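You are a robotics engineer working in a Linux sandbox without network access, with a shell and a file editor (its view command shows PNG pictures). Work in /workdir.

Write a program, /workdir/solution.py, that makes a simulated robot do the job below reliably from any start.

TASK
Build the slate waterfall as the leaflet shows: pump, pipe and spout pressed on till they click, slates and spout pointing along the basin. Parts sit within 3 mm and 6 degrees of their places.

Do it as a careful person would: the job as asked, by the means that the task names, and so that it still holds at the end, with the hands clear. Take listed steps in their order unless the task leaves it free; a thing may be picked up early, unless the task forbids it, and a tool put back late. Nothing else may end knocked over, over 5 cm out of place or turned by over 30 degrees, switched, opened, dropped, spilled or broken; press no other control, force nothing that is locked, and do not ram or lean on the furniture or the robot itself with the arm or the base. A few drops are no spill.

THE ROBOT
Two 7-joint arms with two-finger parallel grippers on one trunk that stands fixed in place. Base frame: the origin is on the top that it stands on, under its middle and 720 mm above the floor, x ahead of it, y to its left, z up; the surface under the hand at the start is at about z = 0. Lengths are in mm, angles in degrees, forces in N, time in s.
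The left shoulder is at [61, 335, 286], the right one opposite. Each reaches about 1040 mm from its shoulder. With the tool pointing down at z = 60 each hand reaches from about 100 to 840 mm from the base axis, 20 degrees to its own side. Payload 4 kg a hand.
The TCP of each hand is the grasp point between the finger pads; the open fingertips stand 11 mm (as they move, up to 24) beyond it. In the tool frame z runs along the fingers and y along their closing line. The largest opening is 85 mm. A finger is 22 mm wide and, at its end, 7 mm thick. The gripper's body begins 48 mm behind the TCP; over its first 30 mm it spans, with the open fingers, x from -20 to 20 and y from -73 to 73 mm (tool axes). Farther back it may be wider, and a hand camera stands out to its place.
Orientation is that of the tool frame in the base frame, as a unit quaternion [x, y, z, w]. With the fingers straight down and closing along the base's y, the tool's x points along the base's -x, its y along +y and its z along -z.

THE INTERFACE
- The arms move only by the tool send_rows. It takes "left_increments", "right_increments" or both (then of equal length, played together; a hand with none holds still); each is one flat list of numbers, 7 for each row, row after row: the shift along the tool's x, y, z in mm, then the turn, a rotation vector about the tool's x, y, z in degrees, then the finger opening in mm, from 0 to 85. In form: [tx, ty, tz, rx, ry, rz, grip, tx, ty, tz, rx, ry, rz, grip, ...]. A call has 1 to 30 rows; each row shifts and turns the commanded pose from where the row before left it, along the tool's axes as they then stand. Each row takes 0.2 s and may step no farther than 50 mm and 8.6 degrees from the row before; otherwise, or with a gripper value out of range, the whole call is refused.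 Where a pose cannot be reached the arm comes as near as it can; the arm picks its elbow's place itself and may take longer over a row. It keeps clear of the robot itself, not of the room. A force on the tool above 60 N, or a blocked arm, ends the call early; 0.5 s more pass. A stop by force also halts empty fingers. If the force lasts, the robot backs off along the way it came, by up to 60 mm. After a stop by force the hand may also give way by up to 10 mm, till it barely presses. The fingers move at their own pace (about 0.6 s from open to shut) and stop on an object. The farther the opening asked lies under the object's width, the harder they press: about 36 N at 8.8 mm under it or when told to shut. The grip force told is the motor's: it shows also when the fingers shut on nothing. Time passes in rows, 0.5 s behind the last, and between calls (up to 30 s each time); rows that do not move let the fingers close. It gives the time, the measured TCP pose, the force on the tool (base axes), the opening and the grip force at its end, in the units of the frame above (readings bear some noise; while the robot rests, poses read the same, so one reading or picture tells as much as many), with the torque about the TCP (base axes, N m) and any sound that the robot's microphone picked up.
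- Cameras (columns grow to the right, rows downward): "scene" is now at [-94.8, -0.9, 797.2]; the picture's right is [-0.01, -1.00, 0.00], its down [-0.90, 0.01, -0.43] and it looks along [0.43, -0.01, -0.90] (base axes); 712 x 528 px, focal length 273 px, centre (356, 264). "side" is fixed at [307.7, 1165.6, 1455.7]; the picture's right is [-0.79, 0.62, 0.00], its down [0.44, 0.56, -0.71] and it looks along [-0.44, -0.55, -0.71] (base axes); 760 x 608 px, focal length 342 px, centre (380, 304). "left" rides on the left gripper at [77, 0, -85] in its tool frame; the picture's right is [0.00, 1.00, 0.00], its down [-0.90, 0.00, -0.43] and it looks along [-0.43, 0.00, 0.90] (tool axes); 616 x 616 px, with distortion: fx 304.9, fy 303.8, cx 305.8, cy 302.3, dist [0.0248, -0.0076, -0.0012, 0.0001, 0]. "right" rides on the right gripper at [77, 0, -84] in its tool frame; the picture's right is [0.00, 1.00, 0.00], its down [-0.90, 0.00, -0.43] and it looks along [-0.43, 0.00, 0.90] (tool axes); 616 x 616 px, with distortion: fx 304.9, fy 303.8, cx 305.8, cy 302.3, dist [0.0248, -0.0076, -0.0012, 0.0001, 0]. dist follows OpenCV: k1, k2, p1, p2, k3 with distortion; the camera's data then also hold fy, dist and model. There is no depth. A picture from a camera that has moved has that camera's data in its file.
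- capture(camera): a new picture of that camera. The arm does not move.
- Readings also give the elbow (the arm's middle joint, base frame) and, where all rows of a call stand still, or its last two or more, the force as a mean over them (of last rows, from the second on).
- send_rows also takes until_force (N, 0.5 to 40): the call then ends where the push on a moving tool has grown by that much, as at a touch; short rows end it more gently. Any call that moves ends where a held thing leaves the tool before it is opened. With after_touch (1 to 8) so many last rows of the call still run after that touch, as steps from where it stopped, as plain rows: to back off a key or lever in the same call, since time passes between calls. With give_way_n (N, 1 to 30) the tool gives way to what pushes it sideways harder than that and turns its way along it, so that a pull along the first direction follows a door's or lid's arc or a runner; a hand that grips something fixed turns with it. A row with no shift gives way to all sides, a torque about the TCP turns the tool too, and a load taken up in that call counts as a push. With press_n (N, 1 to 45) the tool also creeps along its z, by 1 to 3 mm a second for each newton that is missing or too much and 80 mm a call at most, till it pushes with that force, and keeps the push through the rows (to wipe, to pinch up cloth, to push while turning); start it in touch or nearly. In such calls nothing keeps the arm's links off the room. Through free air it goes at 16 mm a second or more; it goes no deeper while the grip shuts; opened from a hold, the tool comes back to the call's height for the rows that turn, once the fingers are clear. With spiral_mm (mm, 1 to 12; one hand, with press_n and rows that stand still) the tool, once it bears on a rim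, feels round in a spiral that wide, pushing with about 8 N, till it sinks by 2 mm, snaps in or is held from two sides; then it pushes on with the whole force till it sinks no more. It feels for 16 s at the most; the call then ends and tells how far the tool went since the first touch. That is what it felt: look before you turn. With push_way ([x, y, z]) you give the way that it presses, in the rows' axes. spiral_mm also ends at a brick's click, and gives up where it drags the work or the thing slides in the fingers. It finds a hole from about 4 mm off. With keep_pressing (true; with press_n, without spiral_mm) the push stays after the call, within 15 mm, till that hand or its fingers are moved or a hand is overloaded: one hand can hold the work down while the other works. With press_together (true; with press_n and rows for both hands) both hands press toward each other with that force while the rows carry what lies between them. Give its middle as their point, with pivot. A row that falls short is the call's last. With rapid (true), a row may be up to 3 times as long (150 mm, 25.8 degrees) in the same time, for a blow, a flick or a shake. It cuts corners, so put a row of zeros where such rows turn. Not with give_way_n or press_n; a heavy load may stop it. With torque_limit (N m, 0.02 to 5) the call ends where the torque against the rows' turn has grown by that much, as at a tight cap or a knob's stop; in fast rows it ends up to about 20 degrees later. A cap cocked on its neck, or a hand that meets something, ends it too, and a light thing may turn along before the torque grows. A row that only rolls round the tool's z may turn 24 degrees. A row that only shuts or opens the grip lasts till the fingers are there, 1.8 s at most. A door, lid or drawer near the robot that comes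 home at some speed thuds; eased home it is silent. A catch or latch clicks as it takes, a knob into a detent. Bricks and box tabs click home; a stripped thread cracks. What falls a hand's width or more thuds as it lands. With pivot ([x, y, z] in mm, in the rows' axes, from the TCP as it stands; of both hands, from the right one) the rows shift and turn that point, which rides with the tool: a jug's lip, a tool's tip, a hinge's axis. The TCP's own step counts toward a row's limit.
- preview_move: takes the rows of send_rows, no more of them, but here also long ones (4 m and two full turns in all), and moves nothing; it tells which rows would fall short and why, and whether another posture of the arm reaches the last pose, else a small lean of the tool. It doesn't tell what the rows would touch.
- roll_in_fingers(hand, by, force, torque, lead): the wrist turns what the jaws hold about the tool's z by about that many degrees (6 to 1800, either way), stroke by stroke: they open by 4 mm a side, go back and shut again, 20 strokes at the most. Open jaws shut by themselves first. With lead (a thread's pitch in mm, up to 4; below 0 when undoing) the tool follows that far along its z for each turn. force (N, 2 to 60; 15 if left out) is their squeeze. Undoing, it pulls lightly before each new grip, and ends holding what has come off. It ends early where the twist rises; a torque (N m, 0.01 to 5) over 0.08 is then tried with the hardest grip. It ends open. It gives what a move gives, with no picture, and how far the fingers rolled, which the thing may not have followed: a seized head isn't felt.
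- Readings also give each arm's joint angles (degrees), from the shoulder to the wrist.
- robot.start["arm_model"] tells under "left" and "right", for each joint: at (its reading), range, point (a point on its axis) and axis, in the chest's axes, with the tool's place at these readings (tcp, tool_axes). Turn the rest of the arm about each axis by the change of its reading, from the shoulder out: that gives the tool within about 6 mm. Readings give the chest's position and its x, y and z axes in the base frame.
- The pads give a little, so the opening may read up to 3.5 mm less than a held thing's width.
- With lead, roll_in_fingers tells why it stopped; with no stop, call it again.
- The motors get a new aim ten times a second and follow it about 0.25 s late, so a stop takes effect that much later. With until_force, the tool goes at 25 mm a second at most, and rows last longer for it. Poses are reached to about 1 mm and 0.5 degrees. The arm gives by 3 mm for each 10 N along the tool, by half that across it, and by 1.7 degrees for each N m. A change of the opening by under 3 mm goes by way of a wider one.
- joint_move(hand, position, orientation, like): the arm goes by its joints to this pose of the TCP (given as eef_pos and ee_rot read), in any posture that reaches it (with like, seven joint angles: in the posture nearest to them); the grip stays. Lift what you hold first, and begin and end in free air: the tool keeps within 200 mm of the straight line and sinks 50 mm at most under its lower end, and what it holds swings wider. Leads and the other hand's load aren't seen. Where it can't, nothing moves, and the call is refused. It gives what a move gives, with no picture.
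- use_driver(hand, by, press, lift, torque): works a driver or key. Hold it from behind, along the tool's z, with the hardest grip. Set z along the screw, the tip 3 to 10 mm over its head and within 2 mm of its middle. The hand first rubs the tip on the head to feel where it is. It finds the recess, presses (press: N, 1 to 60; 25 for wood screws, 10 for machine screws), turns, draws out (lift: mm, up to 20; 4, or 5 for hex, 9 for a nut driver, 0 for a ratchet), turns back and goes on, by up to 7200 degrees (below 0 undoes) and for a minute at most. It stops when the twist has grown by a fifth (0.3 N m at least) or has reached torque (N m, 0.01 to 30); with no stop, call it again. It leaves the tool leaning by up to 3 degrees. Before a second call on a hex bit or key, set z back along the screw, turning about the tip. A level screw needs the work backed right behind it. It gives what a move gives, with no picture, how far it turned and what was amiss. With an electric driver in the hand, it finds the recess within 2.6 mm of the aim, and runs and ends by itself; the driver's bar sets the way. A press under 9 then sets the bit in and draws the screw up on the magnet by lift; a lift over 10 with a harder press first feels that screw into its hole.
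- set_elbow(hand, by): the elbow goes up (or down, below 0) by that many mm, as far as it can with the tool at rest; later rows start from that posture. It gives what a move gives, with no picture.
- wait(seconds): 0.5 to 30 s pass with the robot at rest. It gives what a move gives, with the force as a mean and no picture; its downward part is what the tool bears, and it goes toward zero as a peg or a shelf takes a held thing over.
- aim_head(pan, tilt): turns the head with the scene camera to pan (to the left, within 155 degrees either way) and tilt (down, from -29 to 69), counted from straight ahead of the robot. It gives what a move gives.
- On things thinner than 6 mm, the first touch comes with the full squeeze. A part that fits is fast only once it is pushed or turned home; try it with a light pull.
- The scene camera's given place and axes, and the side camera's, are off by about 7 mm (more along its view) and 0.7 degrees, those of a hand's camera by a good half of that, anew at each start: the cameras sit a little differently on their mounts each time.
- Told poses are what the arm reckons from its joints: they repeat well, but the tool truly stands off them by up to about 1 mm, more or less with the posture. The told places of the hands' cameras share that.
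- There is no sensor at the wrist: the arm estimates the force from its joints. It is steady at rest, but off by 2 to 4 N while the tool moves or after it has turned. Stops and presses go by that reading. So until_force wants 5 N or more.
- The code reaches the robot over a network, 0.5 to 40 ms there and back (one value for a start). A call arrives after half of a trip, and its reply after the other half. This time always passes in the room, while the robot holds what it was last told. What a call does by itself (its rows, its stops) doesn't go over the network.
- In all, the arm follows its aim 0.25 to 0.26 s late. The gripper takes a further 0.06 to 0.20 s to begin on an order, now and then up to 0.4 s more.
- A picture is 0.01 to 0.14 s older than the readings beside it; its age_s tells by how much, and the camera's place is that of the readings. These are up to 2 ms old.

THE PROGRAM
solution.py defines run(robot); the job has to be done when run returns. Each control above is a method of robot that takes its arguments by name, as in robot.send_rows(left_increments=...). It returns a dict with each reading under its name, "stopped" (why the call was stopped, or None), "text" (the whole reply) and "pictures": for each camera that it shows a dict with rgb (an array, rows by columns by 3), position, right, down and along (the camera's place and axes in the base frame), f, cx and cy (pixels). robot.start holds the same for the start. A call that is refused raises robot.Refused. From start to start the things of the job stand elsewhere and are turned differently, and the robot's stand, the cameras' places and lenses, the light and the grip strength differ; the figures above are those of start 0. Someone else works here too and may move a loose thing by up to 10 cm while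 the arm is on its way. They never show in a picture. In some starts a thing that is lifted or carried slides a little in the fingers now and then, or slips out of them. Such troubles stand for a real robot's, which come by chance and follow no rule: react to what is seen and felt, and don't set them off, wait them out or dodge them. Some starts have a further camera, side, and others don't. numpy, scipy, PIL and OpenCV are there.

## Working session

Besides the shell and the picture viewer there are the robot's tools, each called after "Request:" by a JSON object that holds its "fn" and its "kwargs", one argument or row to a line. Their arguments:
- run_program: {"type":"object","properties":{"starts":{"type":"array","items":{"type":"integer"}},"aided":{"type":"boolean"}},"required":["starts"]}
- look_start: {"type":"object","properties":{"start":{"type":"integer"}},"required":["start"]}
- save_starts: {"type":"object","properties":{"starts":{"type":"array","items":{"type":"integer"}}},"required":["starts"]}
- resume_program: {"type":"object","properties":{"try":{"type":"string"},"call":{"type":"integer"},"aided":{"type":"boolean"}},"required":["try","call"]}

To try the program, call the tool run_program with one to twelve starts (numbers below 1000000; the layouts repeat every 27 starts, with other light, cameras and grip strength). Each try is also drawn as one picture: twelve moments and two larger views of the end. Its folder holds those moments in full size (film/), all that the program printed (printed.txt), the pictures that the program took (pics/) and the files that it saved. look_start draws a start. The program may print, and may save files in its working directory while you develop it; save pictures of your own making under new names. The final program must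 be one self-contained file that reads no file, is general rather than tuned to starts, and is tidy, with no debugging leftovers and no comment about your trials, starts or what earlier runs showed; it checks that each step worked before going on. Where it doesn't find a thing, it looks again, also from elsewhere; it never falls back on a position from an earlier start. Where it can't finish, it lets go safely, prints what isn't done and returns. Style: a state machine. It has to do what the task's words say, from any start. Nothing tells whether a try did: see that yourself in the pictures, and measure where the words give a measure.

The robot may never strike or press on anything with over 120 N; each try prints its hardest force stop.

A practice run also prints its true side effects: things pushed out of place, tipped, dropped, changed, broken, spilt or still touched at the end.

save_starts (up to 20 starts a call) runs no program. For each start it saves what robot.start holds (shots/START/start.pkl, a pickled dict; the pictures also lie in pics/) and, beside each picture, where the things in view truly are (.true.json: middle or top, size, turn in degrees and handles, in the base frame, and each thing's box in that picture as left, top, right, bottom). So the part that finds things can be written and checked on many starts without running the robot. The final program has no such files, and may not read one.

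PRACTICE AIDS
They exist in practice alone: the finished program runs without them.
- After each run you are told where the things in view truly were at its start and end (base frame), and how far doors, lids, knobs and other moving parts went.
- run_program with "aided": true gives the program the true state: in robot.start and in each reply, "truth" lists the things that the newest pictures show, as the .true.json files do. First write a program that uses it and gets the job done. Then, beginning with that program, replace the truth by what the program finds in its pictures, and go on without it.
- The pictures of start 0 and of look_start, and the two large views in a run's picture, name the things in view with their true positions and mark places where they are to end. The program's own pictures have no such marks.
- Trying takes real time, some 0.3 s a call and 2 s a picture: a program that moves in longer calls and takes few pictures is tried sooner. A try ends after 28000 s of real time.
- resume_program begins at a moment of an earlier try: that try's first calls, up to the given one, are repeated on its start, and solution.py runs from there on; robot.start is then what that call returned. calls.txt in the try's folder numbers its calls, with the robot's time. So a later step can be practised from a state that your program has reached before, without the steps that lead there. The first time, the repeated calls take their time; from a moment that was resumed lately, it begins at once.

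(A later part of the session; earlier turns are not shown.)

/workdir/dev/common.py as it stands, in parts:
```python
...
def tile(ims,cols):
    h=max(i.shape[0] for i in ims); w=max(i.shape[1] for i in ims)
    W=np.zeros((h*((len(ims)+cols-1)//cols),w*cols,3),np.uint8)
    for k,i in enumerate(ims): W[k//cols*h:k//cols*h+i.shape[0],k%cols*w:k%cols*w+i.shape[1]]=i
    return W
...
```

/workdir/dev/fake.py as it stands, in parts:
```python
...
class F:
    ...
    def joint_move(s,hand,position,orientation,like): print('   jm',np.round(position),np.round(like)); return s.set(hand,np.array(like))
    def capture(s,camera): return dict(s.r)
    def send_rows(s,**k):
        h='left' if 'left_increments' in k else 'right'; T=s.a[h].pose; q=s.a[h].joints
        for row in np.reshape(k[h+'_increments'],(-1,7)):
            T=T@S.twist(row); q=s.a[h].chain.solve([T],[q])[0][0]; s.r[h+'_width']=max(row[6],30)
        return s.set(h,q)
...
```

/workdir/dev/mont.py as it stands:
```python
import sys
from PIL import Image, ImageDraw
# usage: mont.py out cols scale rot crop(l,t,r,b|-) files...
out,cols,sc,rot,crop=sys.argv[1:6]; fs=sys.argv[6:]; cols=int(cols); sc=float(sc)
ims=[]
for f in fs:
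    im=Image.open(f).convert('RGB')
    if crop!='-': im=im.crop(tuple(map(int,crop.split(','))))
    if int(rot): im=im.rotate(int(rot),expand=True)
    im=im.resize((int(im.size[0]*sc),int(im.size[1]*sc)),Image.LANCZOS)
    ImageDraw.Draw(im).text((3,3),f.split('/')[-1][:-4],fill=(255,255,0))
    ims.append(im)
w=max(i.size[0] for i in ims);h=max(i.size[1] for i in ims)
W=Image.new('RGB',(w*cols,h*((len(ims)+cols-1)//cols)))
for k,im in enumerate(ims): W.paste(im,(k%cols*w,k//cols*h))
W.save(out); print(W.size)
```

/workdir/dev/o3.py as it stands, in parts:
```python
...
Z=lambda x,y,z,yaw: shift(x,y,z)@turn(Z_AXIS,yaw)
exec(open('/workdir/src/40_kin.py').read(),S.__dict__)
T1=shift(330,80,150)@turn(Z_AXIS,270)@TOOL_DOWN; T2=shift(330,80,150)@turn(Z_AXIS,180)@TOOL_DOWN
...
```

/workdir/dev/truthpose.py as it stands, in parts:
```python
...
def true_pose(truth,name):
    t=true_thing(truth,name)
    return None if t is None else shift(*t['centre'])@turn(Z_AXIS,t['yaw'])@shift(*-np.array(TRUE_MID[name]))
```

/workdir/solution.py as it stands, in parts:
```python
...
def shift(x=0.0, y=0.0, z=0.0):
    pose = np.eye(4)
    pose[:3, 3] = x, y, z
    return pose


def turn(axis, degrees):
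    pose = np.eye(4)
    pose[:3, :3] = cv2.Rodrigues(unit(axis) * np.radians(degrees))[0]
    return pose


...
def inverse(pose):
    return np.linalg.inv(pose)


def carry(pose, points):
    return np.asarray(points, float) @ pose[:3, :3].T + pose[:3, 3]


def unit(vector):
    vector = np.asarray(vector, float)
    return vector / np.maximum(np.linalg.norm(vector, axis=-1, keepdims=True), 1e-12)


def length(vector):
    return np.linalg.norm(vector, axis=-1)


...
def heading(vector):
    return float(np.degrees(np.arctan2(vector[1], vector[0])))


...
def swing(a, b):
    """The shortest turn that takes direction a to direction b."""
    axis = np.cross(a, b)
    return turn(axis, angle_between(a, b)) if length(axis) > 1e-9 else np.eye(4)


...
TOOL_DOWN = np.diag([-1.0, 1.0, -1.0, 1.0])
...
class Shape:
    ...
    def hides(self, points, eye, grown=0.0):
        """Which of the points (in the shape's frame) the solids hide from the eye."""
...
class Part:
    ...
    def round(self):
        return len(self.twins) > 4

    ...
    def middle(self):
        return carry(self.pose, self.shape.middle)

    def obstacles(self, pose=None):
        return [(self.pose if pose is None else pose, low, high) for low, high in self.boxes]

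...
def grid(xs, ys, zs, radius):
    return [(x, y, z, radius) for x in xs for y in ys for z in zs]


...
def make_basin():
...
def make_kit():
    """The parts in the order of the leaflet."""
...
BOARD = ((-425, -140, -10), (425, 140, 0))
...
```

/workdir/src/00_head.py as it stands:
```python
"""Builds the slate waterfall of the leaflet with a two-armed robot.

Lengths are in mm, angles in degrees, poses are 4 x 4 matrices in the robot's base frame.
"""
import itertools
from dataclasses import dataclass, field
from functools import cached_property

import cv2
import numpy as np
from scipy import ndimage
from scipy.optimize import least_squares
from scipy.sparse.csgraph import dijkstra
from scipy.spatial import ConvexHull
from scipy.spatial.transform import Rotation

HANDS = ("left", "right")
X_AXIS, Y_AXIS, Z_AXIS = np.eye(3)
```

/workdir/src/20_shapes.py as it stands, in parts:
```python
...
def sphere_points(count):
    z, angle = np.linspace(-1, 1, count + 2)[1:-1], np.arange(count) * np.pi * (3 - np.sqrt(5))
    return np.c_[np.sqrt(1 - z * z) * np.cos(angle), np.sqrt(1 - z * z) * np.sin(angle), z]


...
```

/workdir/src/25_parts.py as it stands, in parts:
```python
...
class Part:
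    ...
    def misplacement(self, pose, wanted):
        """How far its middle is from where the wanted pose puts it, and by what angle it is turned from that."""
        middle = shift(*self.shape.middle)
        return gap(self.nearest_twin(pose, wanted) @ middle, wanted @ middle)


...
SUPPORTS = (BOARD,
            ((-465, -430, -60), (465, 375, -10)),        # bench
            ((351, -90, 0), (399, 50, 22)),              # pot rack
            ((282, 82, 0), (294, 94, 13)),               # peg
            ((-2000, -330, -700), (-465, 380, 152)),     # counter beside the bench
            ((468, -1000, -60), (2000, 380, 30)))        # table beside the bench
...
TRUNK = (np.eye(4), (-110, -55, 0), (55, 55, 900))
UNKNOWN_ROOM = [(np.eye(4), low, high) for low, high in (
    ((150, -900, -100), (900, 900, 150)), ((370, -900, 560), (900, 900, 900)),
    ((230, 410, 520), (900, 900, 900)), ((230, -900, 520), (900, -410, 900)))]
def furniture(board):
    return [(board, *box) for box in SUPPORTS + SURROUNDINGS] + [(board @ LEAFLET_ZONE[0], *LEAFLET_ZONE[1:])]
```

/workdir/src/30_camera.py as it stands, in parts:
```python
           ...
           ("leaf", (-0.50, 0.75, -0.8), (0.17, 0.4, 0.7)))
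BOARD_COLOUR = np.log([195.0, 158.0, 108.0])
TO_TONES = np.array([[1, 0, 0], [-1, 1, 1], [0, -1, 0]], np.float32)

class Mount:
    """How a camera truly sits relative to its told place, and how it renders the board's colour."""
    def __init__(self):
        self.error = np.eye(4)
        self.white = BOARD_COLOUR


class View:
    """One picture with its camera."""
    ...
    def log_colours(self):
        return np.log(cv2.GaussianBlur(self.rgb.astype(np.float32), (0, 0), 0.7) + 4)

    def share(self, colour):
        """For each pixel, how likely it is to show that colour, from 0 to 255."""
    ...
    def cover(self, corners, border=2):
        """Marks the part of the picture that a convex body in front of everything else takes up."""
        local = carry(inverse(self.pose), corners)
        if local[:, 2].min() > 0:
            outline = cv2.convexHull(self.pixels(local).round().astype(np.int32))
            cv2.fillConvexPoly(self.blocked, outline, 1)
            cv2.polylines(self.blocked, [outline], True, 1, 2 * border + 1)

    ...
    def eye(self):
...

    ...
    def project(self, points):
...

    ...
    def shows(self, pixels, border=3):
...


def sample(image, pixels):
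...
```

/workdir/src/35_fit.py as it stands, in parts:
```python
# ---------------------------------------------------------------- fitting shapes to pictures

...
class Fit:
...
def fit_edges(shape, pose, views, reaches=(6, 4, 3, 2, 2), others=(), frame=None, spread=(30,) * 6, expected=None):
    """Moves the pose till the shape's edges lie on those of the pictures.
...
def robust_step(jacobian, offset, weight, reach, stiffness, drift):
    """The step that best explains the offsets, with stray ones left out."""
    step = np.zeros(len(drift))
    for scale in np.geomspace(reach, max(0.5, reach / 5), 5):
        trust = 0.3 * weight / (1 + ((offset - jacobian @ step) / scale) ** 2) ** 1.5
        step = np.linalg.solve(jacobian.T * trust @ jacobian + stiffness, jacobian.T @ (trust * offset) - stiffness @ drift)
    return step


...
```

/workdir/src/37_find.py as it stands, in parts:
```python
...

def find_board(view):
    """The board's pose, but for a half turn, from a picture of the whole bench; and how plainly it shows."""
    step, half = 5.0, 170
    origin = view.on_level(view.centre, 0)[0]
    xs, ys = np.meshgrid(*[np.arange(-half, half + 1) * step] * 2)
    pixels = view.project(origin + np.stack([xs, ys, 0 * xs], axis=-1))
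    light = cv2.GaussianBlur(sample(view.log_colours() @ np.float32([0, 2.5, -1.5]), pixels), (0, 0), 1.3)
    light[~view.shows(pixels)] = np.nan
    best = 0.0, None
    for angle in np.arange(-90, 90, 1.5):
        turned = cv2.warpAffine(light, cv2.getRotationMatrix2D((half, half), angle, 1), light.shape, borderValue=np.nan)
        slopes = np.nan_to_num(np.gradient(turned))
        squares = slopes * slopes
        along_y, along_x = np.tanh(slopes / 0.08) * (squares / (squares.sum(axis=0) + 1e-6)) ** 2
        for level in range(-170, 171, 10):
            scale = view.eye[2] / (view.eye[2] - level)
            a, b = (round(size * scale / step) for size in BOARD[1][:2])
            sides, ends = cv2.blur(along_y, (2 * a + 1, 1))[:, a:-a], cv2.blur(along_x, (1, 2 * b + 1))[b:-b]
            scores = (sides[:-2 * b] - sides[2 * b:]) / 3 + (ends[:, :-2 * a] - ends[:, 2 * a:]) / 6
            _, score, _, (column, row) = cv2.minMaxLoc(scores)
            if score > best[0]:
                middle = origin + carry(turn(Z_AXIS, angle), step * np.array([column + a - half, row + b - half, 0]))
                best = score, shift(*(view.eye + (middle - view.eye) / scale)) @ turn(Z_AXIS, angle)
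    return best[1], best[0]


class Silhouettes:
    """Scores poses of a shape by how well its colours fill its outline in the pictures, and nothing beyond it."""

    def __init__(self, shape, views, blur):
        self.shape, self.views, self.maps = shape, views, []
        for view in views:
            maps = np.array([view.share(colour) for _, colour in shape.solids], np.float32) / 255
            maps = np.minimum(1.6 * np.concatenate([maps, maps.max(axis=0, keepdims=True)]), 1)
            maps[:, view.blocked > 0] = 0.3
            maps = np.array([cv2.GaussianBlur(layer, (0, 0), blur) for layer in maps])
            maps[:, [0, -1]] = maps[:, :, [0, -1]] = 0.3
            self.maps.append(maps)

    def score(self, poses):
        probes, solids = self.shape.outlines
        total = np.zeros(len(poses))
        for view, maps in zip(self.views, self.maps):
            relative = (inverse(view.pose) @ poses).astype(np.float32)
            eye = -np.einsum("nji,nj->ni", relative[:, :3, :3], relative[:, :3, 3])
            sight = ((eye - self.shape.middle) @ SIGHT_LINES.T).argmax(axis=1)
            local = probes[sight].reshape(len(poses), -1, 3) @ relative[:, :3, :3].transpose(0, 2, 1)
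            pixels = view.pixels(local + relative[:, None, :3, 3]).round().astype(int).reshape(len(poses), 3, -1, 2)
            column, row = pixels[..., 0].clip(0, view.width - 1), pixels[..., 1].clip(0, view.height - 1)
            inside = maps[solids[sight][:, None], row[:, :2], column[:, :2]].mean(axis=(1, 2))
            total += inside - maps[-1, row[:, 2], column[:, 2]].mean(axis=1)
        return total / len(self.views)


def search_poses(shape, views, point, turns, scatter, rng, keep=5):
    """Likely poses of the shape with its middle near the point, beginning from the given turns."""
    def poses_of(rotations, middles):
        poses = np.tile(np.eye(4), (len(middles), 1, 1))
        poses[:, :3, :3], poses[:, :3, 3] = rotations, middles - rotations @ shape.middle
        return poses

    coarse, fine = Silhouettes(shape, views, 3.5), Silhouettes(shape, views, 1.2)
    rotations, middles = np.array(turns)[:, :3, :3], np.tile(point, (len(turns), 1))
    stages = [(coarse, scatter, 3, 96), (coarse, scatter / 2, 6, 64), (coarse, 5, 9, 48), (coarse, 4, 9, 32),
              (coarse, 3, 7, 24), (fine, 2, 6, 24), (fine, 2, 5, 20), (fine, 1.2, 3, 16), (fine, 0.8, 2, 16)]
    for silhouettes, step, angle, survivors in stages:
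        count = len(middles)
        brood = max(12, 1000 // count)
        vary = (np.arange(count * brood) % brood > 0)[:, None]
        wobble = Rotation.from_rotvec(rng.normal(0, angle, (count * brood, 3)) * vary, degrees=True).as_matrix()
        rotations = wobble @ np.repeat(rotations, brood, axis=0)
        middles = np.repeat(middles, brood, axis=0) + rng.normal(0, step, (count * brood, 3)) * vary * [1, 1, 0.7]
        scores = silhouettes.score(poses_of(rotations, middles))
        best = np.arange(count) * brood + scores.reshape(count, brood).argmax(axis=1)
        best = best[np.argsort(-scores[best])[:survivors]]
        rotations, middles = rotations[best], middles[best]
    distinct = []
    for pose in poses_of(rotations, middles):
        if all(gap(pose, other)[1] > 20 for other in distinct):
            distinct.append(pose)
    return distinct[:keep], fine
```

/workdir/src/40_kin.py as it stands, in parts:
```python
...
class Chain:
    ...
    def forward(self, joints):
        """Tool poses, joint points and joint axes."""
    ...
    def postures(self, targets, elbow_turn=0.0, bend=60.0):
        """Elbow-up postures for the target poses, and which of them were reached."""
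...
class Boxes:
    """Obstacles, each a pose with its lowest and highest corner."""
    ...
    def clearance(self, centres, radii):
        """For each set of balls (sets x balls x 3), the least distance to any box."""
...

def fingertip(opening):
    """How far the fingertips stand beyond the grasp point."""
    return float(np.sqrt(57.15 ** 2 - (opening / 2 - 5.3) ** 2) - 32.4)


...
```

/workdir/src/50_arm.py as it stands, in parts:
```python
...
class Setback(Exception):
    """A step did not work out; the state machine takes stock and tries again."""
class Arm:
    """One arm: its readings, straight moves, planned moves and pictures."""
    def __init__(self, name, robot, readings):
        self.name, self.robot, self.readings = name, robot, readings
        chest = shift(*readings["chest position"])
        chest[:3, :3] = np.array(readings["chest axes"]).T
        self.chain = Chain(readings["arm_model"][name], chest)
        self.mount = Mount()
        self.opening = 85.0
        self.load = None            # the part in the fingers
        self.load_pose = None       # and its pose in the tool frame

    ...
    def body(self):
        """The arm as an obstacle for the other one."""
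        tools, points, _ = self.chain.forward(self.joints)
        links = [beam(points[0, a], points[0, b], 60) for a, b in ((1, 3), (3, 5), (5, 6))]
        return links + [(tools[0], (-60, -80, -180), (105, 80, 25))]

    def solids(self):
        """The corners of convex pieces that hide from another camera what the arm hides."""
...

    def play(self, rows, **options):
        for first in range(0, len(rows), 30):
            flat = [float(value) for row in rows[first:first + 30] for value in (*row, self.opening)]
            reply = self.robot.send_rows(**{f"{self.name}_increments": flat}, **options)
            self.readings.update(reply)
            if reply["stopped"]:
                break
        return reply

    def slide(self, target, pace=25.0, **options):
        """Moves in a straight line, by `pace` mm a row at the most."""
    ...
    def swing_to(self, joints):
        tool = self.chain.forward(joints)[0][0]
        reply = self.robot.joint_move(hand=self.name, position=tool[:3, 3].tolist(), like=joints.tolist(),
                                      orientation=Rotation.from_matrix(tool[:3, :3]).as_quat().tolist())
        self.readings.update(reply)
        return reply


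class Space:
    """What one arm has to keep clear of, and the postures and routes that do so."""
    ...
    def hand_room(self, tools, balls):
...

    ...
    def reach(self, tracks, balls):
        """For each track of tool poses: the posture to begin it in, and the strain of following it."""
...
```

```bash
cd /workdir && python3 - <<'EOF'
p='src/35_fit.py'; s=open(p).read()
s=s.replace("trust = 0.3 * weight /","trust = 0.015 * weight /")
open(p,'w').write(s)

p='src/37_find.py'; s=open(p).read()
a=s.index('class Silhouettes')
s=s[:a]+'''def board_colour(views, board):
    """How the pictures render the bare board: the yellower half of its top, with stray colours left out."""
    spots = carry(board, np.array(grid(range(-400, 341, 10), range(-120, 121, 10), (0,), 0))[:, :3])
    logs = []
    for view in views:
        pixels = view.project(spots)
        logs.append(sample(view.log_colours(), pixels[None])[0][view.shows(pixels)])
    logs = np.vstack(logs)
    tones = (logs @ TO_TONES)[:, :2]
    chosen = tones.sum(axis=1) >= np.median(tones.sum(axis=1))
    for _ in range(3):
        distance = length(tones - np.median(tones[chosen], axis=0))
        chosen = distance <= max(0.07, distance.min())
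    return np.median(logs[chosen], axis=0)


def likely_spots(shape, views, ground, count):
    """The points of the ground (a grid) over which the pictures show a patch of the shape's colour and size."""
    points = ground + Z_AXIS * np.ptp(shape.corners[:, 2]) / 2
    colours = {colour for _, colour in shape.solids if colour != "slate"} or {"slate"}
    total, weight = 0.0, 1e-7
    for view in views:
        pixels = view.project(points)
        nearness = view.shows(pixels) / length(points - view.eye) ** 2
        total += nearness * sample(np.max([view.share(colour) for colour in colours], axis=0), pixels) / 255
        weight += nearness
    size = np.median(np.ptp(shape.corners, axis=0)) / GROUND_STEP
    patch = ndimage.gaussian_filter(total / weight, size / 3) - 0.7 * ndimage.gaussian_filter(total / weight, size)
    peaks = (patch == ndimage.maximum_filter(patch, int(size) + 5)) & (patch > 0.04)
    return ground[peaks][np.argsort(-patch[peaks])[:count]]


'''+s[a:]
s=s.replace('''def search_poses(shape, views, point, turns, scatter, rng, keep=5):
    """Likely poses of the shape with its middle near the point, beginning from the given turns."""''','''def search_poses(shape, views, spot, turns, scatter, rng):
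    """Likely poses of the shape resting near the spot, the best first, beginning from the given turns."""''')
s=s.replace('''    rotations, middles = np.array(turns)[:, :3, :3], np.tile(point, (len(turns), 1))
''','''    rotations = np.array(turns)[:, :3, :3]
    sight = spot + Z_AXIS * np.ptp(shape.corners[:, 2]) / 2 - views[0].eye
    levels = spot[2] + (rotations[:, 2] @ (shape.middle - shape.corners).T).max(axis=1)
    middles = views[0].eye + sight * (levels[:, None] - views[0].eye[2]) / sight[2]
''')
a=s.index("    distinct = []")
s=s[:a]+'''    return poses_of(rotations, middles), fine


def identify(part, views, spot, others, rng, turns=None):
    """The best fit of the part near the spot; its score also tells how well the part's colours fill it."""
    views = sorted((view for view in views if view.shows(view.project(spot + 15 * Z_AXIS), 12)),
                   key=lambda view: length(view.eye - spot))[:3]
    best = Fit(shift(*spot), 0.0, 0.0)
    if not views:
        return best
    poses, silhouettes = search_poses(part.shape, views, spot, turns or UPRIGHT_TURNS + ANY_TURNS,
                                      6 + part.shape.radius / 6, rng)
    tried = []
    for pose, fill in zip(poses, silhouettes.score(poses)):
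        if fill > 0.35 and len(tried) < 4 and all(part.misplacement(pose, other)[1] > 20 for other in tried):
            tried.append(pose)
            fit = fit_edges(part.shape, pose, views, others=others)
            fit.score *= np.sqrt(np.clip(silhouettes.score(fit.pose[None])[0], 0, 1))
            best = max(best, fit, key=lambda fit: fit.score)
    return best


'''
s=s.replace('''def find_board(view):''','''GROUND_STEP = 5
UPRIGHT_TURNS = spins(36)
ANY_TURNS = tuple(spin @ swing(up, Z_AXIS) for up in sphere_points(40) for spin in spins(10))


def find_board(view):''')
open(p,'w').write(s)

p='src/30_camera.py'; s=open(p).read()
s=s.replace("""        self.white = BOARD_COLOUR
""","""        self.white = None
        self.calibrated = False
""").replace("BOARD_COLOUR = np.log([195.0, 158.0, 108.0])\n","")
open(p,'w').write(s)

p='src/50_arm.py'; s=open(p).read()
s=s.replace("""        self.opening = 85.0
""","""        self.camera = inverse(self.pose) @ View(readings["pictures"][name], self.mount).told
        self.rest = self.joints     # the posture that it waits in while the other arm works
        self.sounds = []
        self.opening = 85.0
""")
s=s.replace('''        """The arm as an obstacle for the other one."""
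        tools, points, _ = self.chain.forward(self.joints)''','''        """The arm at rest, as an obstacle for the other one."""
        tools, points, _ = self.chain.forward(self.rest)''')
s=s.replace('''    def play(self, rows, **options):''','''    def note(self, reply):
        self.readings.update(reply)
        for line in reply["text"].splitlines():
            if line.startswith("heard:"):
                self.sounds += re.findall("snap|click|pop", line)
        return reply

    def play(self, rows, **options):''')
s=s.replace('''            reply = self.robot.send_rows(**{f"{self.name}_increments": flat}, **options)
            self.readings.update(reply)
''','''            reply = self.note(self.robot.send_rows(**{f"{self.name}_increments": flat}, **options))
''')
s=s.replace('''        reply = self.robot.joint_move(hand=self.name, position=tool[:3, 3].tolist(), like=joints.tolist(),
                                      orientation=Rotation.from_matrix(tool[:3, :3]).as_quat().tolist())
        self.readings.update(reply)
        return reply
''','''        return self.note(self.robot.joint_move(hand=self.name, position=tool[:3, 3].tolist(), like=joints.tolist(),
                                               orientation=Rotation.from_matrix(tool[:3, :3]).as_quat().tolist()))
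''')
open(p,'w').write(s)
p='src/00_head.py'; s=open(p).read()
s=s.replace("import itertools\n","import itertools\nimport re\n")
open(p,'w').write(s)

p='src/40_kin.py'; s=open(p).read()
s=s.replace('''def fingertip(opening):''','''def top_of(boxes, points):
    """The height of the highest of the upright boxes under or over each point."""
    top = np.full(points.shape[:-1], -1000.0)
    for pose, low, high in boxes:
        local = carry(inverse(pose), points)[..., :2]
        within = np.all((local >= low[:2]) & (local <= high[:2]), axis=-1)
        top[within] = np.maximum(top[within], pose[2, 3] + high[2])
    return top


def fingertip(opening):''')
open(p,'w').write(s)
EOF
cat > src/70_cell.py <<'EOF'
# ---------------------------------------------------------------- the robot at the bench

LINE_OF_SIGHT = unit((-0.08, 0, 1))     # through the middle of what the fingers leave of the picture, in the tool frame
VIEWING_TURNS = np.array([side @ turn(Y_AXIS, lean) @ roll @ TOOL_DOWN for lean in (0, 22, 40, 55)
                          for side in spins(8 if lean else 1) for roll in spins(8)])


class Cell:
    """Both arms, the cameras, and what is known of the things around them."""

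    def __init__(self, robot):
        self.robot, self.readings = robot, dict(robot.start)
        self.arms = [Arm(name, robot, self.readings) for name in HANDS]
        self.head = Mount()
        self.basin, self.kit = make_basin(), make_kit()
        self.board = None
        self.surveyed = False
        self.rng = np.random.default_rng(0)

    # -- what is where

    def other(self, arm):
        return self.arms[1 - self.arms.index(arm)]

    def nearer_arm(self, point):
        return min(self.arms, key=lambda arm: length(arm.chain.shoulder - point))

    def things(self, *without):
        """The basin and the parts whose places are known."""
        return [part for part in (self.basin, *self.kit) if part.pose is not None and part not in without]

    def occluders(self, *without):
        return [(part.shape, part.pose) for part in self.things(*without)]

    def space(self, arm, *without):
        boxes = [TRUNK] + self.other(arm).body() + (UNKNOWN_ROOM if self.board is None else furniture(self.board))
        if self.board is not None and not self.surveyed:
            boxes.append((self.board, (-465, -230, 0), (465, 160, 145)))
        return Space(arm, boxes + [box for part in self.things(arm.load, *without) for box in part.obstacles()])

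    def ground(self):
        """A grid of points on whatever a loose part could be lying on."""
        xs, ys = np.meshgrid(np.arange(-520, 561, GROUND_STEP), np.arange(-330, 191, GROUND_STEP))
        points = carry(self.board, np.stack([xs, ys, 0 * xs], axis=-1))
        boxes = [(self.board, *box) for box in SUPPORTS]
        boxes += [box for part in self.things() if part.fitted for box in part.obstacles()]
        points[..., 2] = np.maximum(top_of(boxes, points), self.board[2, 3] + BOARD[0][2])
        return points

    def move_basin(self, pose):
        """Notes a new pose of the basin, and of all that is fitted to it."""
        for part in self.kit:
            if part.fitted:
                part.pose = pose @ part.seat
        self.basin.pose = pose

    # -- moving

    def travel(self, arm, joints):
        """Takes the arm to a posture by a clear route; tells whether there was one."""
        other = self.other(arm)
        if np.abs(other.joints - other.rest).max() > 3:
            self.park(other)
        route = self.space(arm).route(joints)
        for posture in route or ():
            if arm.swing_to(posture)["stopped"]:
                raise Setback(f"the {arm.name} arm was stopped on its way")
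        return route is not None

    def park(self, arm):
        pose = shift(280, arm.chain.shoulder[1], 220) @ turn(Z_AXIS, 180) @ TOOL_DOWN
        if not self.travel(arm, arm.chain.postures([pose])[0][0]):
            raise Setback(f"the {arm.name} arm has no clear way back")
        arm.rest = arm.joints

    # -- looking

    def picture(self, camera, mount):
        view = View(self.robot.capture(camera=camera)["pictures"][camera], mount)
        for arm in self.arms:
            for piece in arm.solids():
                view.cover(piece)
        return view

    def look(self, arm):
        return self.picture(arm.name, arm.mount)

    def look_at(self, arm, point, distance, earlier=(), rolled=False):
        """Takes a picture of the point from about that far, and from another side than the earlier ones."""
        farther = np.repeat([1.0, 1.35, 1.9], len(VIEWING_TURNS))
        tools = np.tile(VIEWING_TURNS, (3, 1, 1))
        sights = tools[:, :3, :3] @ LINE_OF_SIGHT
        eyes = point - distance * farther[:, None] * sights
        tools[:, :3, 3] = eyes - tools[:, :3, :3] @ arm.camera[:3, 3]
        costs = 10 * (1 + sights[:, 2]) + 4 * (farther - 1)
        for view in earlier:
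            costs += 4 * np.clip(1 - length(sights - unit(point - view.eye)) / 0.5, 0, 1)
            costs += 4 * rolled * np.clip(tools[:, :3, 1] @ view.pose[:3, 0], 0, 1)
        for part in self.things():
            into = inverse(part.pose)
            if length(part.middle - point) > 40:
                costs += 4 * part.shape.hides(carry(into, eyes), carry(into, point), 8)
        space, balls = self.space(arm), arm.balls()
        free = space.hand_room(tools, balls) > 22
        joints, strain = space.reach(tools[free, None], balls)
        costs = costs[free] + strain + np.abs(joints - arm.joints).max(axis=1) / 70
        for index in np.argsort(costs)[:5]:
            if np.isfinite(costs[index]) and self.travel(arm, joints[index]):
                return self.look(arm)
        raise Setback(f"the {arm.name} arm finds no place to look from")


EOF
cat > dev/exp4.py <<'EOF'
import time,pickle
def run(robot):
    cell=Cell(robot); log=[]
    truth=robot.start['truth']
    orig=cell.picture
    def pic(camera,mount):
        v=orig(camera,mount); log.append((camera,{k:x for k,x in cell.readings.items() if k not in('pictures','truth')},np.packbits(v.blocked))); return v
    cell.picture=pic
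    for arm in cell.arms:
        outward=(arm.pose[:3,3]-arm.chain.shoulder)*[1,1,0]
        arm.slide(shift(*-unit(outward)*np.clip(length(outward)-310,0,100))@arm.pose); arm.rest=arm.joints
    for arm in cell.arms: cell.park(arm)
    v=cell.picture('scene',cell.head); b,s=find_board(v)
    cell.board=min((b@t for t in spins(2)),key=lambda b:abs(Boxes(furniture(b)).clearance(np.array([[0,0,100.]]),100)))
    print('board',cell.board[:3,3].round(),heading(cell.board[:3,0]),round(s,2),cell.readings['time'])
    truth=robot.capture(camera='scene')['truth']
    basin=carry(cell.board,(-85,0,30))
    pts=[carry(cell.board,(x,-30,0)) for x in (-115,-340,115,340)]
    for arm in cell.arms:
        mine=[p for p in pts if cell.nearer_arm(p) is arm]
        if not mine: continue
        views=[]
        for i in range(4): views.append(cell.look_at(arm,basin,290,views,True))
        for p in mine: cell.look_at(arm,p,340)
        print(arm.name,cell.readings['time'])
    n=len(log)
    for p in cell.kit+[cell.basin]: p.pose=true_pose(truth,p.name)
    cell.surveyed=True
    names=[]
    for p in sorted([p for p in cell.kit if p.pose is not None],key=lambda p:p.middle[1]):
        arm=cell.nearer_arm(p.middle); views=[]
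        try:
            for i in range(2): views.append(cell.look_at(arm,p.middle,130+1.3*p.shape.radius,views)); names.append(p.name)
        except Setback as e: print(p.name,e)
    cell.park(arm)
    print(cell.readings['time'],time.process_time())
    pickle.dump((log,n,names,truth),open('log.pkl','wb'))
EOF
python3 - <<'EOF'
s=open('/workdir/dev/fake.py').read()
s=s.replace("def capture(s,camera): return dict(s.r)","""def capture(s,camera):
        p=dict(s.start['pictures'][camera])
        if camera in s.a:
            T=s.a[camera].pose@s.a[camera].camera; p.update(position=T[:3,3],right=T[:3,0],down=T[:3,1],along=T[:3,2])
        return dict(s.r,pictures={camera:p})""")
open('/workdir/dev/fake.py','w').write(s)
EOF
cat src/*.py dev/truthpose.py dev/exp4.py > solution.py; cd /tmp && python3 /workdir/dev/fake.py 7 | cut -c1-100
```

```text
   jm [249. 250. 280.] [  7. -12. -12. 122.  -2.  70.  71.]
   jm [280. 335. 220.] [ -2.  -6.   0. 129.  -0.  56.   2.]
   jm [ 301. -235.  283.] [ 12.  -4.  -9. 115.  -1.  69.  25.]
   jm [ 280. -335.  220.] [ -2.  -6.   0. 129.   0.  56.   2.]
board [351.  32.  10.] -91.50000000000001 0.67 0.0
   jm [315. 154. 244.] [ 34.   5.   0. 114.  -0.  61.  11.]
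   jm [316. 158. 243.] [ 12.   0.  -0. 124. -27.  54. -41.]
   jm [311. 155. 243.] [ 52.  -5.   0. 129.  25.  45.  67.]
   jm [366.  80. 208.] [ 53.  19.   0. 106.  20.  59. 116.]
   jm [391.   6. 215.] [ 53.  38.   0.  74.  13.  86. 169.]
   jm [292.  46. 246.] [ 68.  17.   0. 103.  22.  70. 148.]
   jm [295. 407. 264.] [-18.  -5.   0. 120.  -0.  65.  63.]
left 0.0
   jm [280. 335. 220.] [ -2.  -6.   0. 129.  -0.  56.   2.]
   jm [ 304. -161.  283.] [ 32.   1.  -2. 111.   0.  69. -12.]
   jm [316.  79. 245.] [ 58.  26.   0.  84.  -0.  70. -13.]
   jm [311.  80. 244.] [72. 21.  0. 96. 25. 58. 51.]
   jm [315.  74. 244.] [ 48.  16.  -0. 105. -21.  45. -80.]
   jm [390.  14. 221.] [  24.   19.   -0.  116.  -59.   43. -114.]
   jm [317. -33. 265.] [  49.   14.    0.   98.   -0.   68. -139.]
   jm [ 311. -258.  265.] [  16.   -3.    0.  118.    0.   65. -106.]
right 0.0
   jm [ 321. -379.  148.] [-11.   9.  -0. 132.  -0.  39. -79.]
   jm [ 307. -369.  141.] [  7.  20.   0. 123.  16.  55. -64.]
   jm [ 392. -271.  107.] [ 10.  22.  -0. 123.  -0.  35. -55.]
   jm [ 375. -284.  101.] [ 27.  27.   0. 122.  28.  45. -50.]
   jm [ 191. -222.  141.] [ 42.  16.   0. 131.   2.  55. -88.]
   jm [ 273. -291.  141.] [  -8.   17.   -0.  129.  -16.   53. -115.]
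   jm [ 346. -128.  133.] [  35.   20.   -0.  119.   -0.   41. -125.]
   jm [ 304. -107.  109.] [  54.   32.    0.  110.   15.   57. -109.]
   jm [ 347. -150.   91.] [ 52.  27.   0. 126.  39.  36. -86.]
   jm [ 369. -172.  114.] [ 27.  22.  -0. 121.  -0.  37. -27.]
   jm [363. -98. 162.] [ 37.  20.  -0. 111.  -0.  48. -37.]
   jm [ 353. -112.  155.] [ 55.  22.   0. 116.  29.  50. -30.]
   jm [ 280. -335.  220.] [ -2.  -6.   0. 129.   0.  56.   2.]
   jm [163. 137. 103.] [ 41.  22.  -0. 133. -21.  44.  21.]
   jm [174. 121. 110.] [ 70.  25.   0. 123.   9.  52.  13.]
   jm [364. 307. 218.] [  4.   6.  -0. 118.  -0.  56. -49.]
   jm [348. 271. 204.] [ 31.  14.   0. 117.  21.  63. -43.]
   jm [217. 296. 107.] [  7.  20.  -0. 136.  -4.  46. -94.]
   jm [179. 273.  92.] [ 37.  35.   0. 129.   6.  56. -87.]
   jm [273. 356. 203.] [ -7.  -5.   0. 132.  -0.  52. -83.]
   jm [265. 339. 194.] [ 14.  10.   0. 125.  12.  65. -66.]
   jm [280. 335. 220.] [ -2.  -6.   0. 129.  -0.  56.   2.]
0.0 14.958591587
```

Request:
{"fn": "run_program", "kwargs": {
  "starts": [34,39,45,50],
  "aided": true
}}

```text
start 34: the program ran to its end; ended at 146 s after 79 calls; force stops 0; side effects: none; picture: runs/007_start34/film.png
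truly, at the start (base frame, mm): filter block middle [175.0, 93.0, 12.0], turned -144.0 degrees; basin grate middle [402.0, 345.0, 22.0], turned -90.0 degrees; long slate middle [198.0, -298.0, 19.0], turned 169.0 degrees; medium slate middle [347.0, -188.0, 21.0], turned -90.0 degrees; short slate middle [431.0, -172.0, 21.0], turned -90.0 degrees; potted button fern middle [424.0, -97.0, 56.0], turned 20.0 degrees; potted button fern middle [322.0, -440.0, 42.0], turned 75.0 degrees; water pump middle [184.0, 358.0, 25.0], turned 64.0 degrees; riser pipe middle [272.0, 415.0, 75.0], turned -90.0 degrees; brass spout middle [437.0, -316.0, 24.0], turned -23.0 degrees; waterfall basin middle [347.0, 110.0, 38.0], turned -90.0 degrees; wooden shirt tray middle [565.0, -25.0, 609.0], turned -90.0 degrees; slate waterfall leaflet middle [602.0, -115.0, 133.0], turned -90.0 degrees; slate waterfall board middle [347.0, 25.0, 16.0], turned -90.0 degrees; folded yellow t-shirt middle [566.0, -25.0, 616.0], turned -91.0 degrees; folded yellow t-shirt middle [568.0, -28.0, 637.0], turned -89.0 degrees
truly, at the end (base frame, mm): filter block middle [175.0, 93.0, 12.0], turned -144.0 degrees; basin grate middle [402.0, 345.0, 22.0], turned -90.0 degrees; long slate middle [198.0, -298.0, 19.0], turned 169.0 degrees; medium slate middle [347.0, -188.0, 21.0], turned -90.0 degrees; short slate middle [431.0, -172.0, 21.0], turned -90.0 degrees; potted button fern middle [424.0, -97.0, 56.0], turned 20.0 degrees; potted button fern middle [322.0, -440.0, 42.0], turned 75.0 degrees; water pump middle [184.0, 358.0, 25.0], turned 64.0 degrees; riser pipe middle [272.0, 415.0, 75.0], turned -90.0 degrees; brass spout middle [437.0, -316.0, 24.0], turned -23.0 degrees; waterfall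 basin middle [347.0, 110.0, 38.0], turned -90.0 degrees; kitchen scale middle [270.0, 670.0, 169.0], turned -90.0 degrees; yellow t-shirt middle [610.0, 279.0, 32.0], its own corners (two of the hem, then the upper outer ends) [[531.0, 275.0, 1.0], [603.0, 283.0, 1.0], [659.0, 181.0, 1.0], [555.0, 356.0, 1.0]], the middle of its top edge [694.0, 257.0, 5.0], 20% lying open; dial middle [560.0, 600.0, 208.0], turned to 0.0 degrees (shut 0.0, open 355.0); kitchen timer middle [560.0, 600.0, 177.0], turned -90.0 degrees; slate waterfall board middle [347.0, 25.0, 16.0], turned -90.0 degrees
truly, parts that move: dial turns from 0 (shut) to 355 (open) degrees: 0 at the start, 0 to 0 on the way, 0 at the end; kitchen scale tare button slides from 0 (shut) to 2 (open) mm: -0 at the start, -0 to -0 on the way, -0 at the end
board [346.  22.  20.] -90.0 0.62 20.3
left 51.6
right 83.9
145.9 16.829476805

start 39: the program ran to its end; ended at 138 s after 69 calls; force stops 0; side effects: none; picture: runs/007_start39/film.png
truly, at the start (base frame, mm): filter block middle [767.0, -184.0, -23.0], turned -106.0 degrees; basin grate middle [945.0, -402.0, -18.0], turned -180.0 degrees; long slate middle [323.0, -170.0, -25.0], turned 158.0 degrees; medium slate middle [658.0, -174.0, -29.0], turned -15.0 degrees; short slate middle [413.0, -385.0, -19.0], turned -14.0 degrees; potted button fern middle [184.0, -337.0, 6.0], turned 18.0 degrees; potted button fern middle [295.0, -445.0, 16.0], turned 167.0 degrees; water pump middle [688.0, -469.0, -10.0], turned -88.0 degrees; riser pipe middle [1015.0, -272.0, 35.0], turned -180.0 degrees; brass spout middle [311.0, -313.0, -16.0], turned -65.0 degrees; slate waterfall leaflet middle [485.0, -602.0, 93.0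], turned 180.0 degrees; slate waterfall board middle [625.0, -347.0, -24.0], turned -180.0 degrees
truly, at the end (base frame, mm): filter block middle [767.0, -184.0, -23.0], turned -106.0 degrees; basin grate middle [945.0, -402.0, -18.0], turned -180.0 degrees; long slate middle [323.0, -170.0, -25.0], turned 158.0 degrees; medium slate middle [658.0, -174.0, -29.0], turned -15.0 degrees; short slate middle [413.0, -385.0, -19.0], turned -14.0 degrees; potted button fern middle [184.0, -337.0, 6.0], turned 18.0 degrees; potted button fern middle [295.0, -445.0, 16.0], turned 167.0 degrees; water pump middle [688.0, -469.0, -10.0], turned -88.0 degrees; riser pipe middle [1015.0, -272.0, 35.0], turned -180.0 degrees; brass spout middle [311.0, -313.0, -16.0], turned -65.0 degrees; slate waterfall leaflet middle [485.0, -602.0, 93.0], turned 180.0 degrees; slate waterfall board middle [625.0, -347.0, -24.0], turned -180.0 degrees
truly, parts that move: dial turns from 0 (shut) to 355 (open) degrees: 0 at the start, 0 to 0 on the way, 0 at the end
board [ 635. -352.  -20.] 180.0 0.51 19.2
right 57.5
138.0 23.597361213

start 45: the program ran to its end; ended at 158 s after 82 calls; force stops 0; side effects: none; picture: runs/007_start45/film.png
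truly, at the start (base frame, mm): filter block middle [177.0, 306.0, 18.0], turned -71.0 degrees; basin grate middle [402.0, 345.0, 22.0], turned -90.0 degrees; long slate middle [263.0, -205.0, 20.0], turned -90.0 degrees; medium slate middle [347.0, -188.0, 21.0], turned -90.0 degrees; short slate middle [431.0, -172.0, 21.0], turned -90.0 degrees; potted button fern middle [287.0, -350.0, 56.0], turned -90.0 degrees; potted button fern middle [193.0, -338.0, 46.0], turned -146.0 degrees; water pump middle [181.0, 429.0, 25.0], turned 24.0 degrees; riser pipe middle [272.0, 415.0, 75.0], turned -90.0 degrees; brass spout middle [451.0, -68.0, 24.0], turned -103.0 degrees; wooden shirt tray middle [565.0, -25.0, 609.0], turned -90.0 degrees; waterfall basin middle [347.0, 110.0, 38.0], turned -90.0 degrees; folded yellow t-shirt middle [566.0, -25.0, 616.0], turned -91.0 degrees; folded yellow t-shirt middle [568.0, -28.0, 637.0], turned -89.0 degrees; slate waterfall leaflet middle [602.0, -115.0, 133.0], turned -90.0 degrees; slate waterfall board middle [347.0, 25.0, 16.0], turned -90.0 degrees
truly, at the end (base frame, mm): filter block middle [177.0, 306.0, 18.0], turned -71.0 degrees; basin grate middle [402.0, 345.0, 22.0], turned -90.0 degrees; long slate middle [263.0, -205.0, 20.0], turned -90.0 degrees; medium slate middle [347.0, -188.0, 21.0], turned -90.0 degrees; short slate middle [431.0, -172.0, 21.0], turned -90.0 degrees; potted button fern middle [287.0, -350.0, 56.0], turned -90.0 degrees; potted button fern middle [193.0, -338.0, 46.0], turned -146.0 degrees; water pump middle [181.0, 429.0, 25.0], turned 24.0 degrees; riser pipe middle [272.0, 415.0, 75.0], turned -90.0 degrees; brass spout middle [451.0, -68.0, 24.0], turned -103.0 degrees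; waterfall basin middle [347.0, 110.0, 38.0], turned -90.0 degrees; kitchen scale middle [270.0, 670.0, 169.0], turned -90.0 degrees; yellow t-shirt middle [610.0, 279.0, 32.0], its own corners (two of the hem, then the upper outer ends) [[531.0, 275.0, 1.0], [603.0, 283.0, 1.0], [659.0, 181.0, 1.0], [555.0, 356.0, 1.0]], the middle of its top edge [694.0, 257.0, 5.0], 20% lying open; dial middle [560.0, 600.0, 208.0], turned to 0.0 degrees (shut 0.0, open 355.0); kitchen timer middle [560.0, 600.0, 177.0], turned -90.0 degrees; slate waterfall board middle [347.0, 25.0, 16.0], turned -90.0 degrees
truly, parts that move: dial turns from 0 (shut) to 355 (open) degrees: 0 at the start, 0 to 0 on the way, 0 at the end; kitchen scale tare button slides from 0 (shut) to 2 (open) mm: -0 at the start, -0 to -0 on the way, -0 at the end; saucers drawer slides from 0 (shut) to 270 (open) mm: 0 at the start, 0 to 0 on the way, 0 at the end
board [329.  26.  30.] -90.0 0.68 19.9
left 49.9
right 82.7
158.4 16.101159249

start 50: the program ran to its end; ended at 161 s after 77 calls; force stops 0; side effects: none; picture: runs/007_start50/film.png
truly, at the start (base frame, mm): filter block middle [181.0, 209.0, 17.0], turned -120.0 degrees; basin grate middle [402.0, 345.0, 22.0], turned -90.0 degrees; long slate middle [263.0, -205.0, 20.0], turned -90.0 degrees; medium slate middle [383.0, -211.0, 21.0], turned 102.0 degrees; short slate middle [433.0, -99.0, 21.0], turned -82.0 degrees; potted button fern middle [410.0, -418.0, 46.0], turned 117.0 degrees; potted button fern middle [158.0, -358.0, 24.0], turned 110.0 degrees; water pump middle [183.0, 417.0, 25.0], turned -75.0 degrees; riser pipe middle [272.0, 415.0, 75.0], turned -90.0 degrees; brass spout middle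 [193.0, -241.0, 14.0], turned -64.0 degrees; plant guide card middle [383.0, -771.0, 109.0], turned 172.0 degrees; waterfall basin middle [347.0, 110.0, 38.0], turned -90.0 degrees; wooden shirt tray middle [565.0, -25.0, 609.0], turned -90.0 degrees; folded yellow t-shirt middle [568.0, -28.0, 637.0], turned -89.0 degrees; slate waterfall board middle [347.0, 25.0, 16.0], turned -90.0 degrees; paper napkin middle [374.0, -825.0, 40.0], its own corners [[459.0, -740.0, 40.0], [289.0, -740.0, 40.0], [289.0, -910.0, 40.0], [459.0, -910.0, 40.0]], 100% lying open
truly, at the end (base frame, mm): filter block middle [181.0, 209.0, 17.0], turned -120.0 degrees; basin grate middle [402.0, 345.0, 22.0], turned -90.0 degrees; long slate middle [263.0, -205.0, 20.0], turned -90.0 degrees; medium slate middle [383.0, -211.0, 21.0], turned 102.0 degrees; short slate middle [433.0, -99.0, 21.0], turned -82.0 degrees; potted button fern middle [410.0, -418.0, 46.0], turned 117.0 degrees; potted button fern middle [158.0, -358.0, 24.0], turned 110.0 degrees; water pump middle [183.0, 417.0, 25.0], turned -75.0 degrees; riser pipe middle [272.0, 415.0, 75.0], turned -90.0 degrees; brass spout middle [193.0, -241.0, 14.0], turned -64.0 degrees; waterfall basin middle [347.0, 110.0, 38.0], turned -90.0 degrees; kitchen scale middle [270.0, 670.0, 169.0], turned -90.0 degrees; yellow t-shirt middle [610.0, 279.0, 32.0], its own corners (two of the hem, then the upper outer ends) [[531.0, 275.0, 1.0], [603.0, 283.0, 1.0], [659.0, 181.0, 1.0], [555.0, 356.0, 1.0]], the middle of its top edge [694.0, 257.0, 5.0], 20% lying open; slate waterfall board middle [347.0, 25.0, 16.0], turned -90.0 degrees; slate waterfall leaflet middle [602.0, -115.0, 133.0], turned -90.0 degrees
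truly, parts that move: clip jar lid turns from 0 (shut) to 220 (open) degrees: 220 at the start, 220 to 220 on the way, 220 at the end; dial turns from 0 (shut) to 355 (open) degrees: 0 at the start, 0 to 0 on the way, 0 at the end; saucers drawer slides from 0 (shut) to 270 (open) mm: 0 at the start, 0 to 0 on the way, 0 at the end; kitchen scale tare button slides from 0 (shut) to 2 (open) mm: -0 at the start, -0 to -0 on the way, -0 at the end
board [349.  28.  10.] -90.0 0.69 20.0
left 50.2
right 82.2
161.1 16.247369668
```

```bash
cd /workdir && ls runs/007_start39 && python3 dev/mont.py /tmp/a.png 5 0.5 0 0,0,616,420 $(ls runs/007_start39/pics/*.png | grep -v 000_ | tail -n +2)
```

```text
calls.txt
film
film.png
log.pkl
pics
printed.txt
solution.py
(1540, 1260)
```

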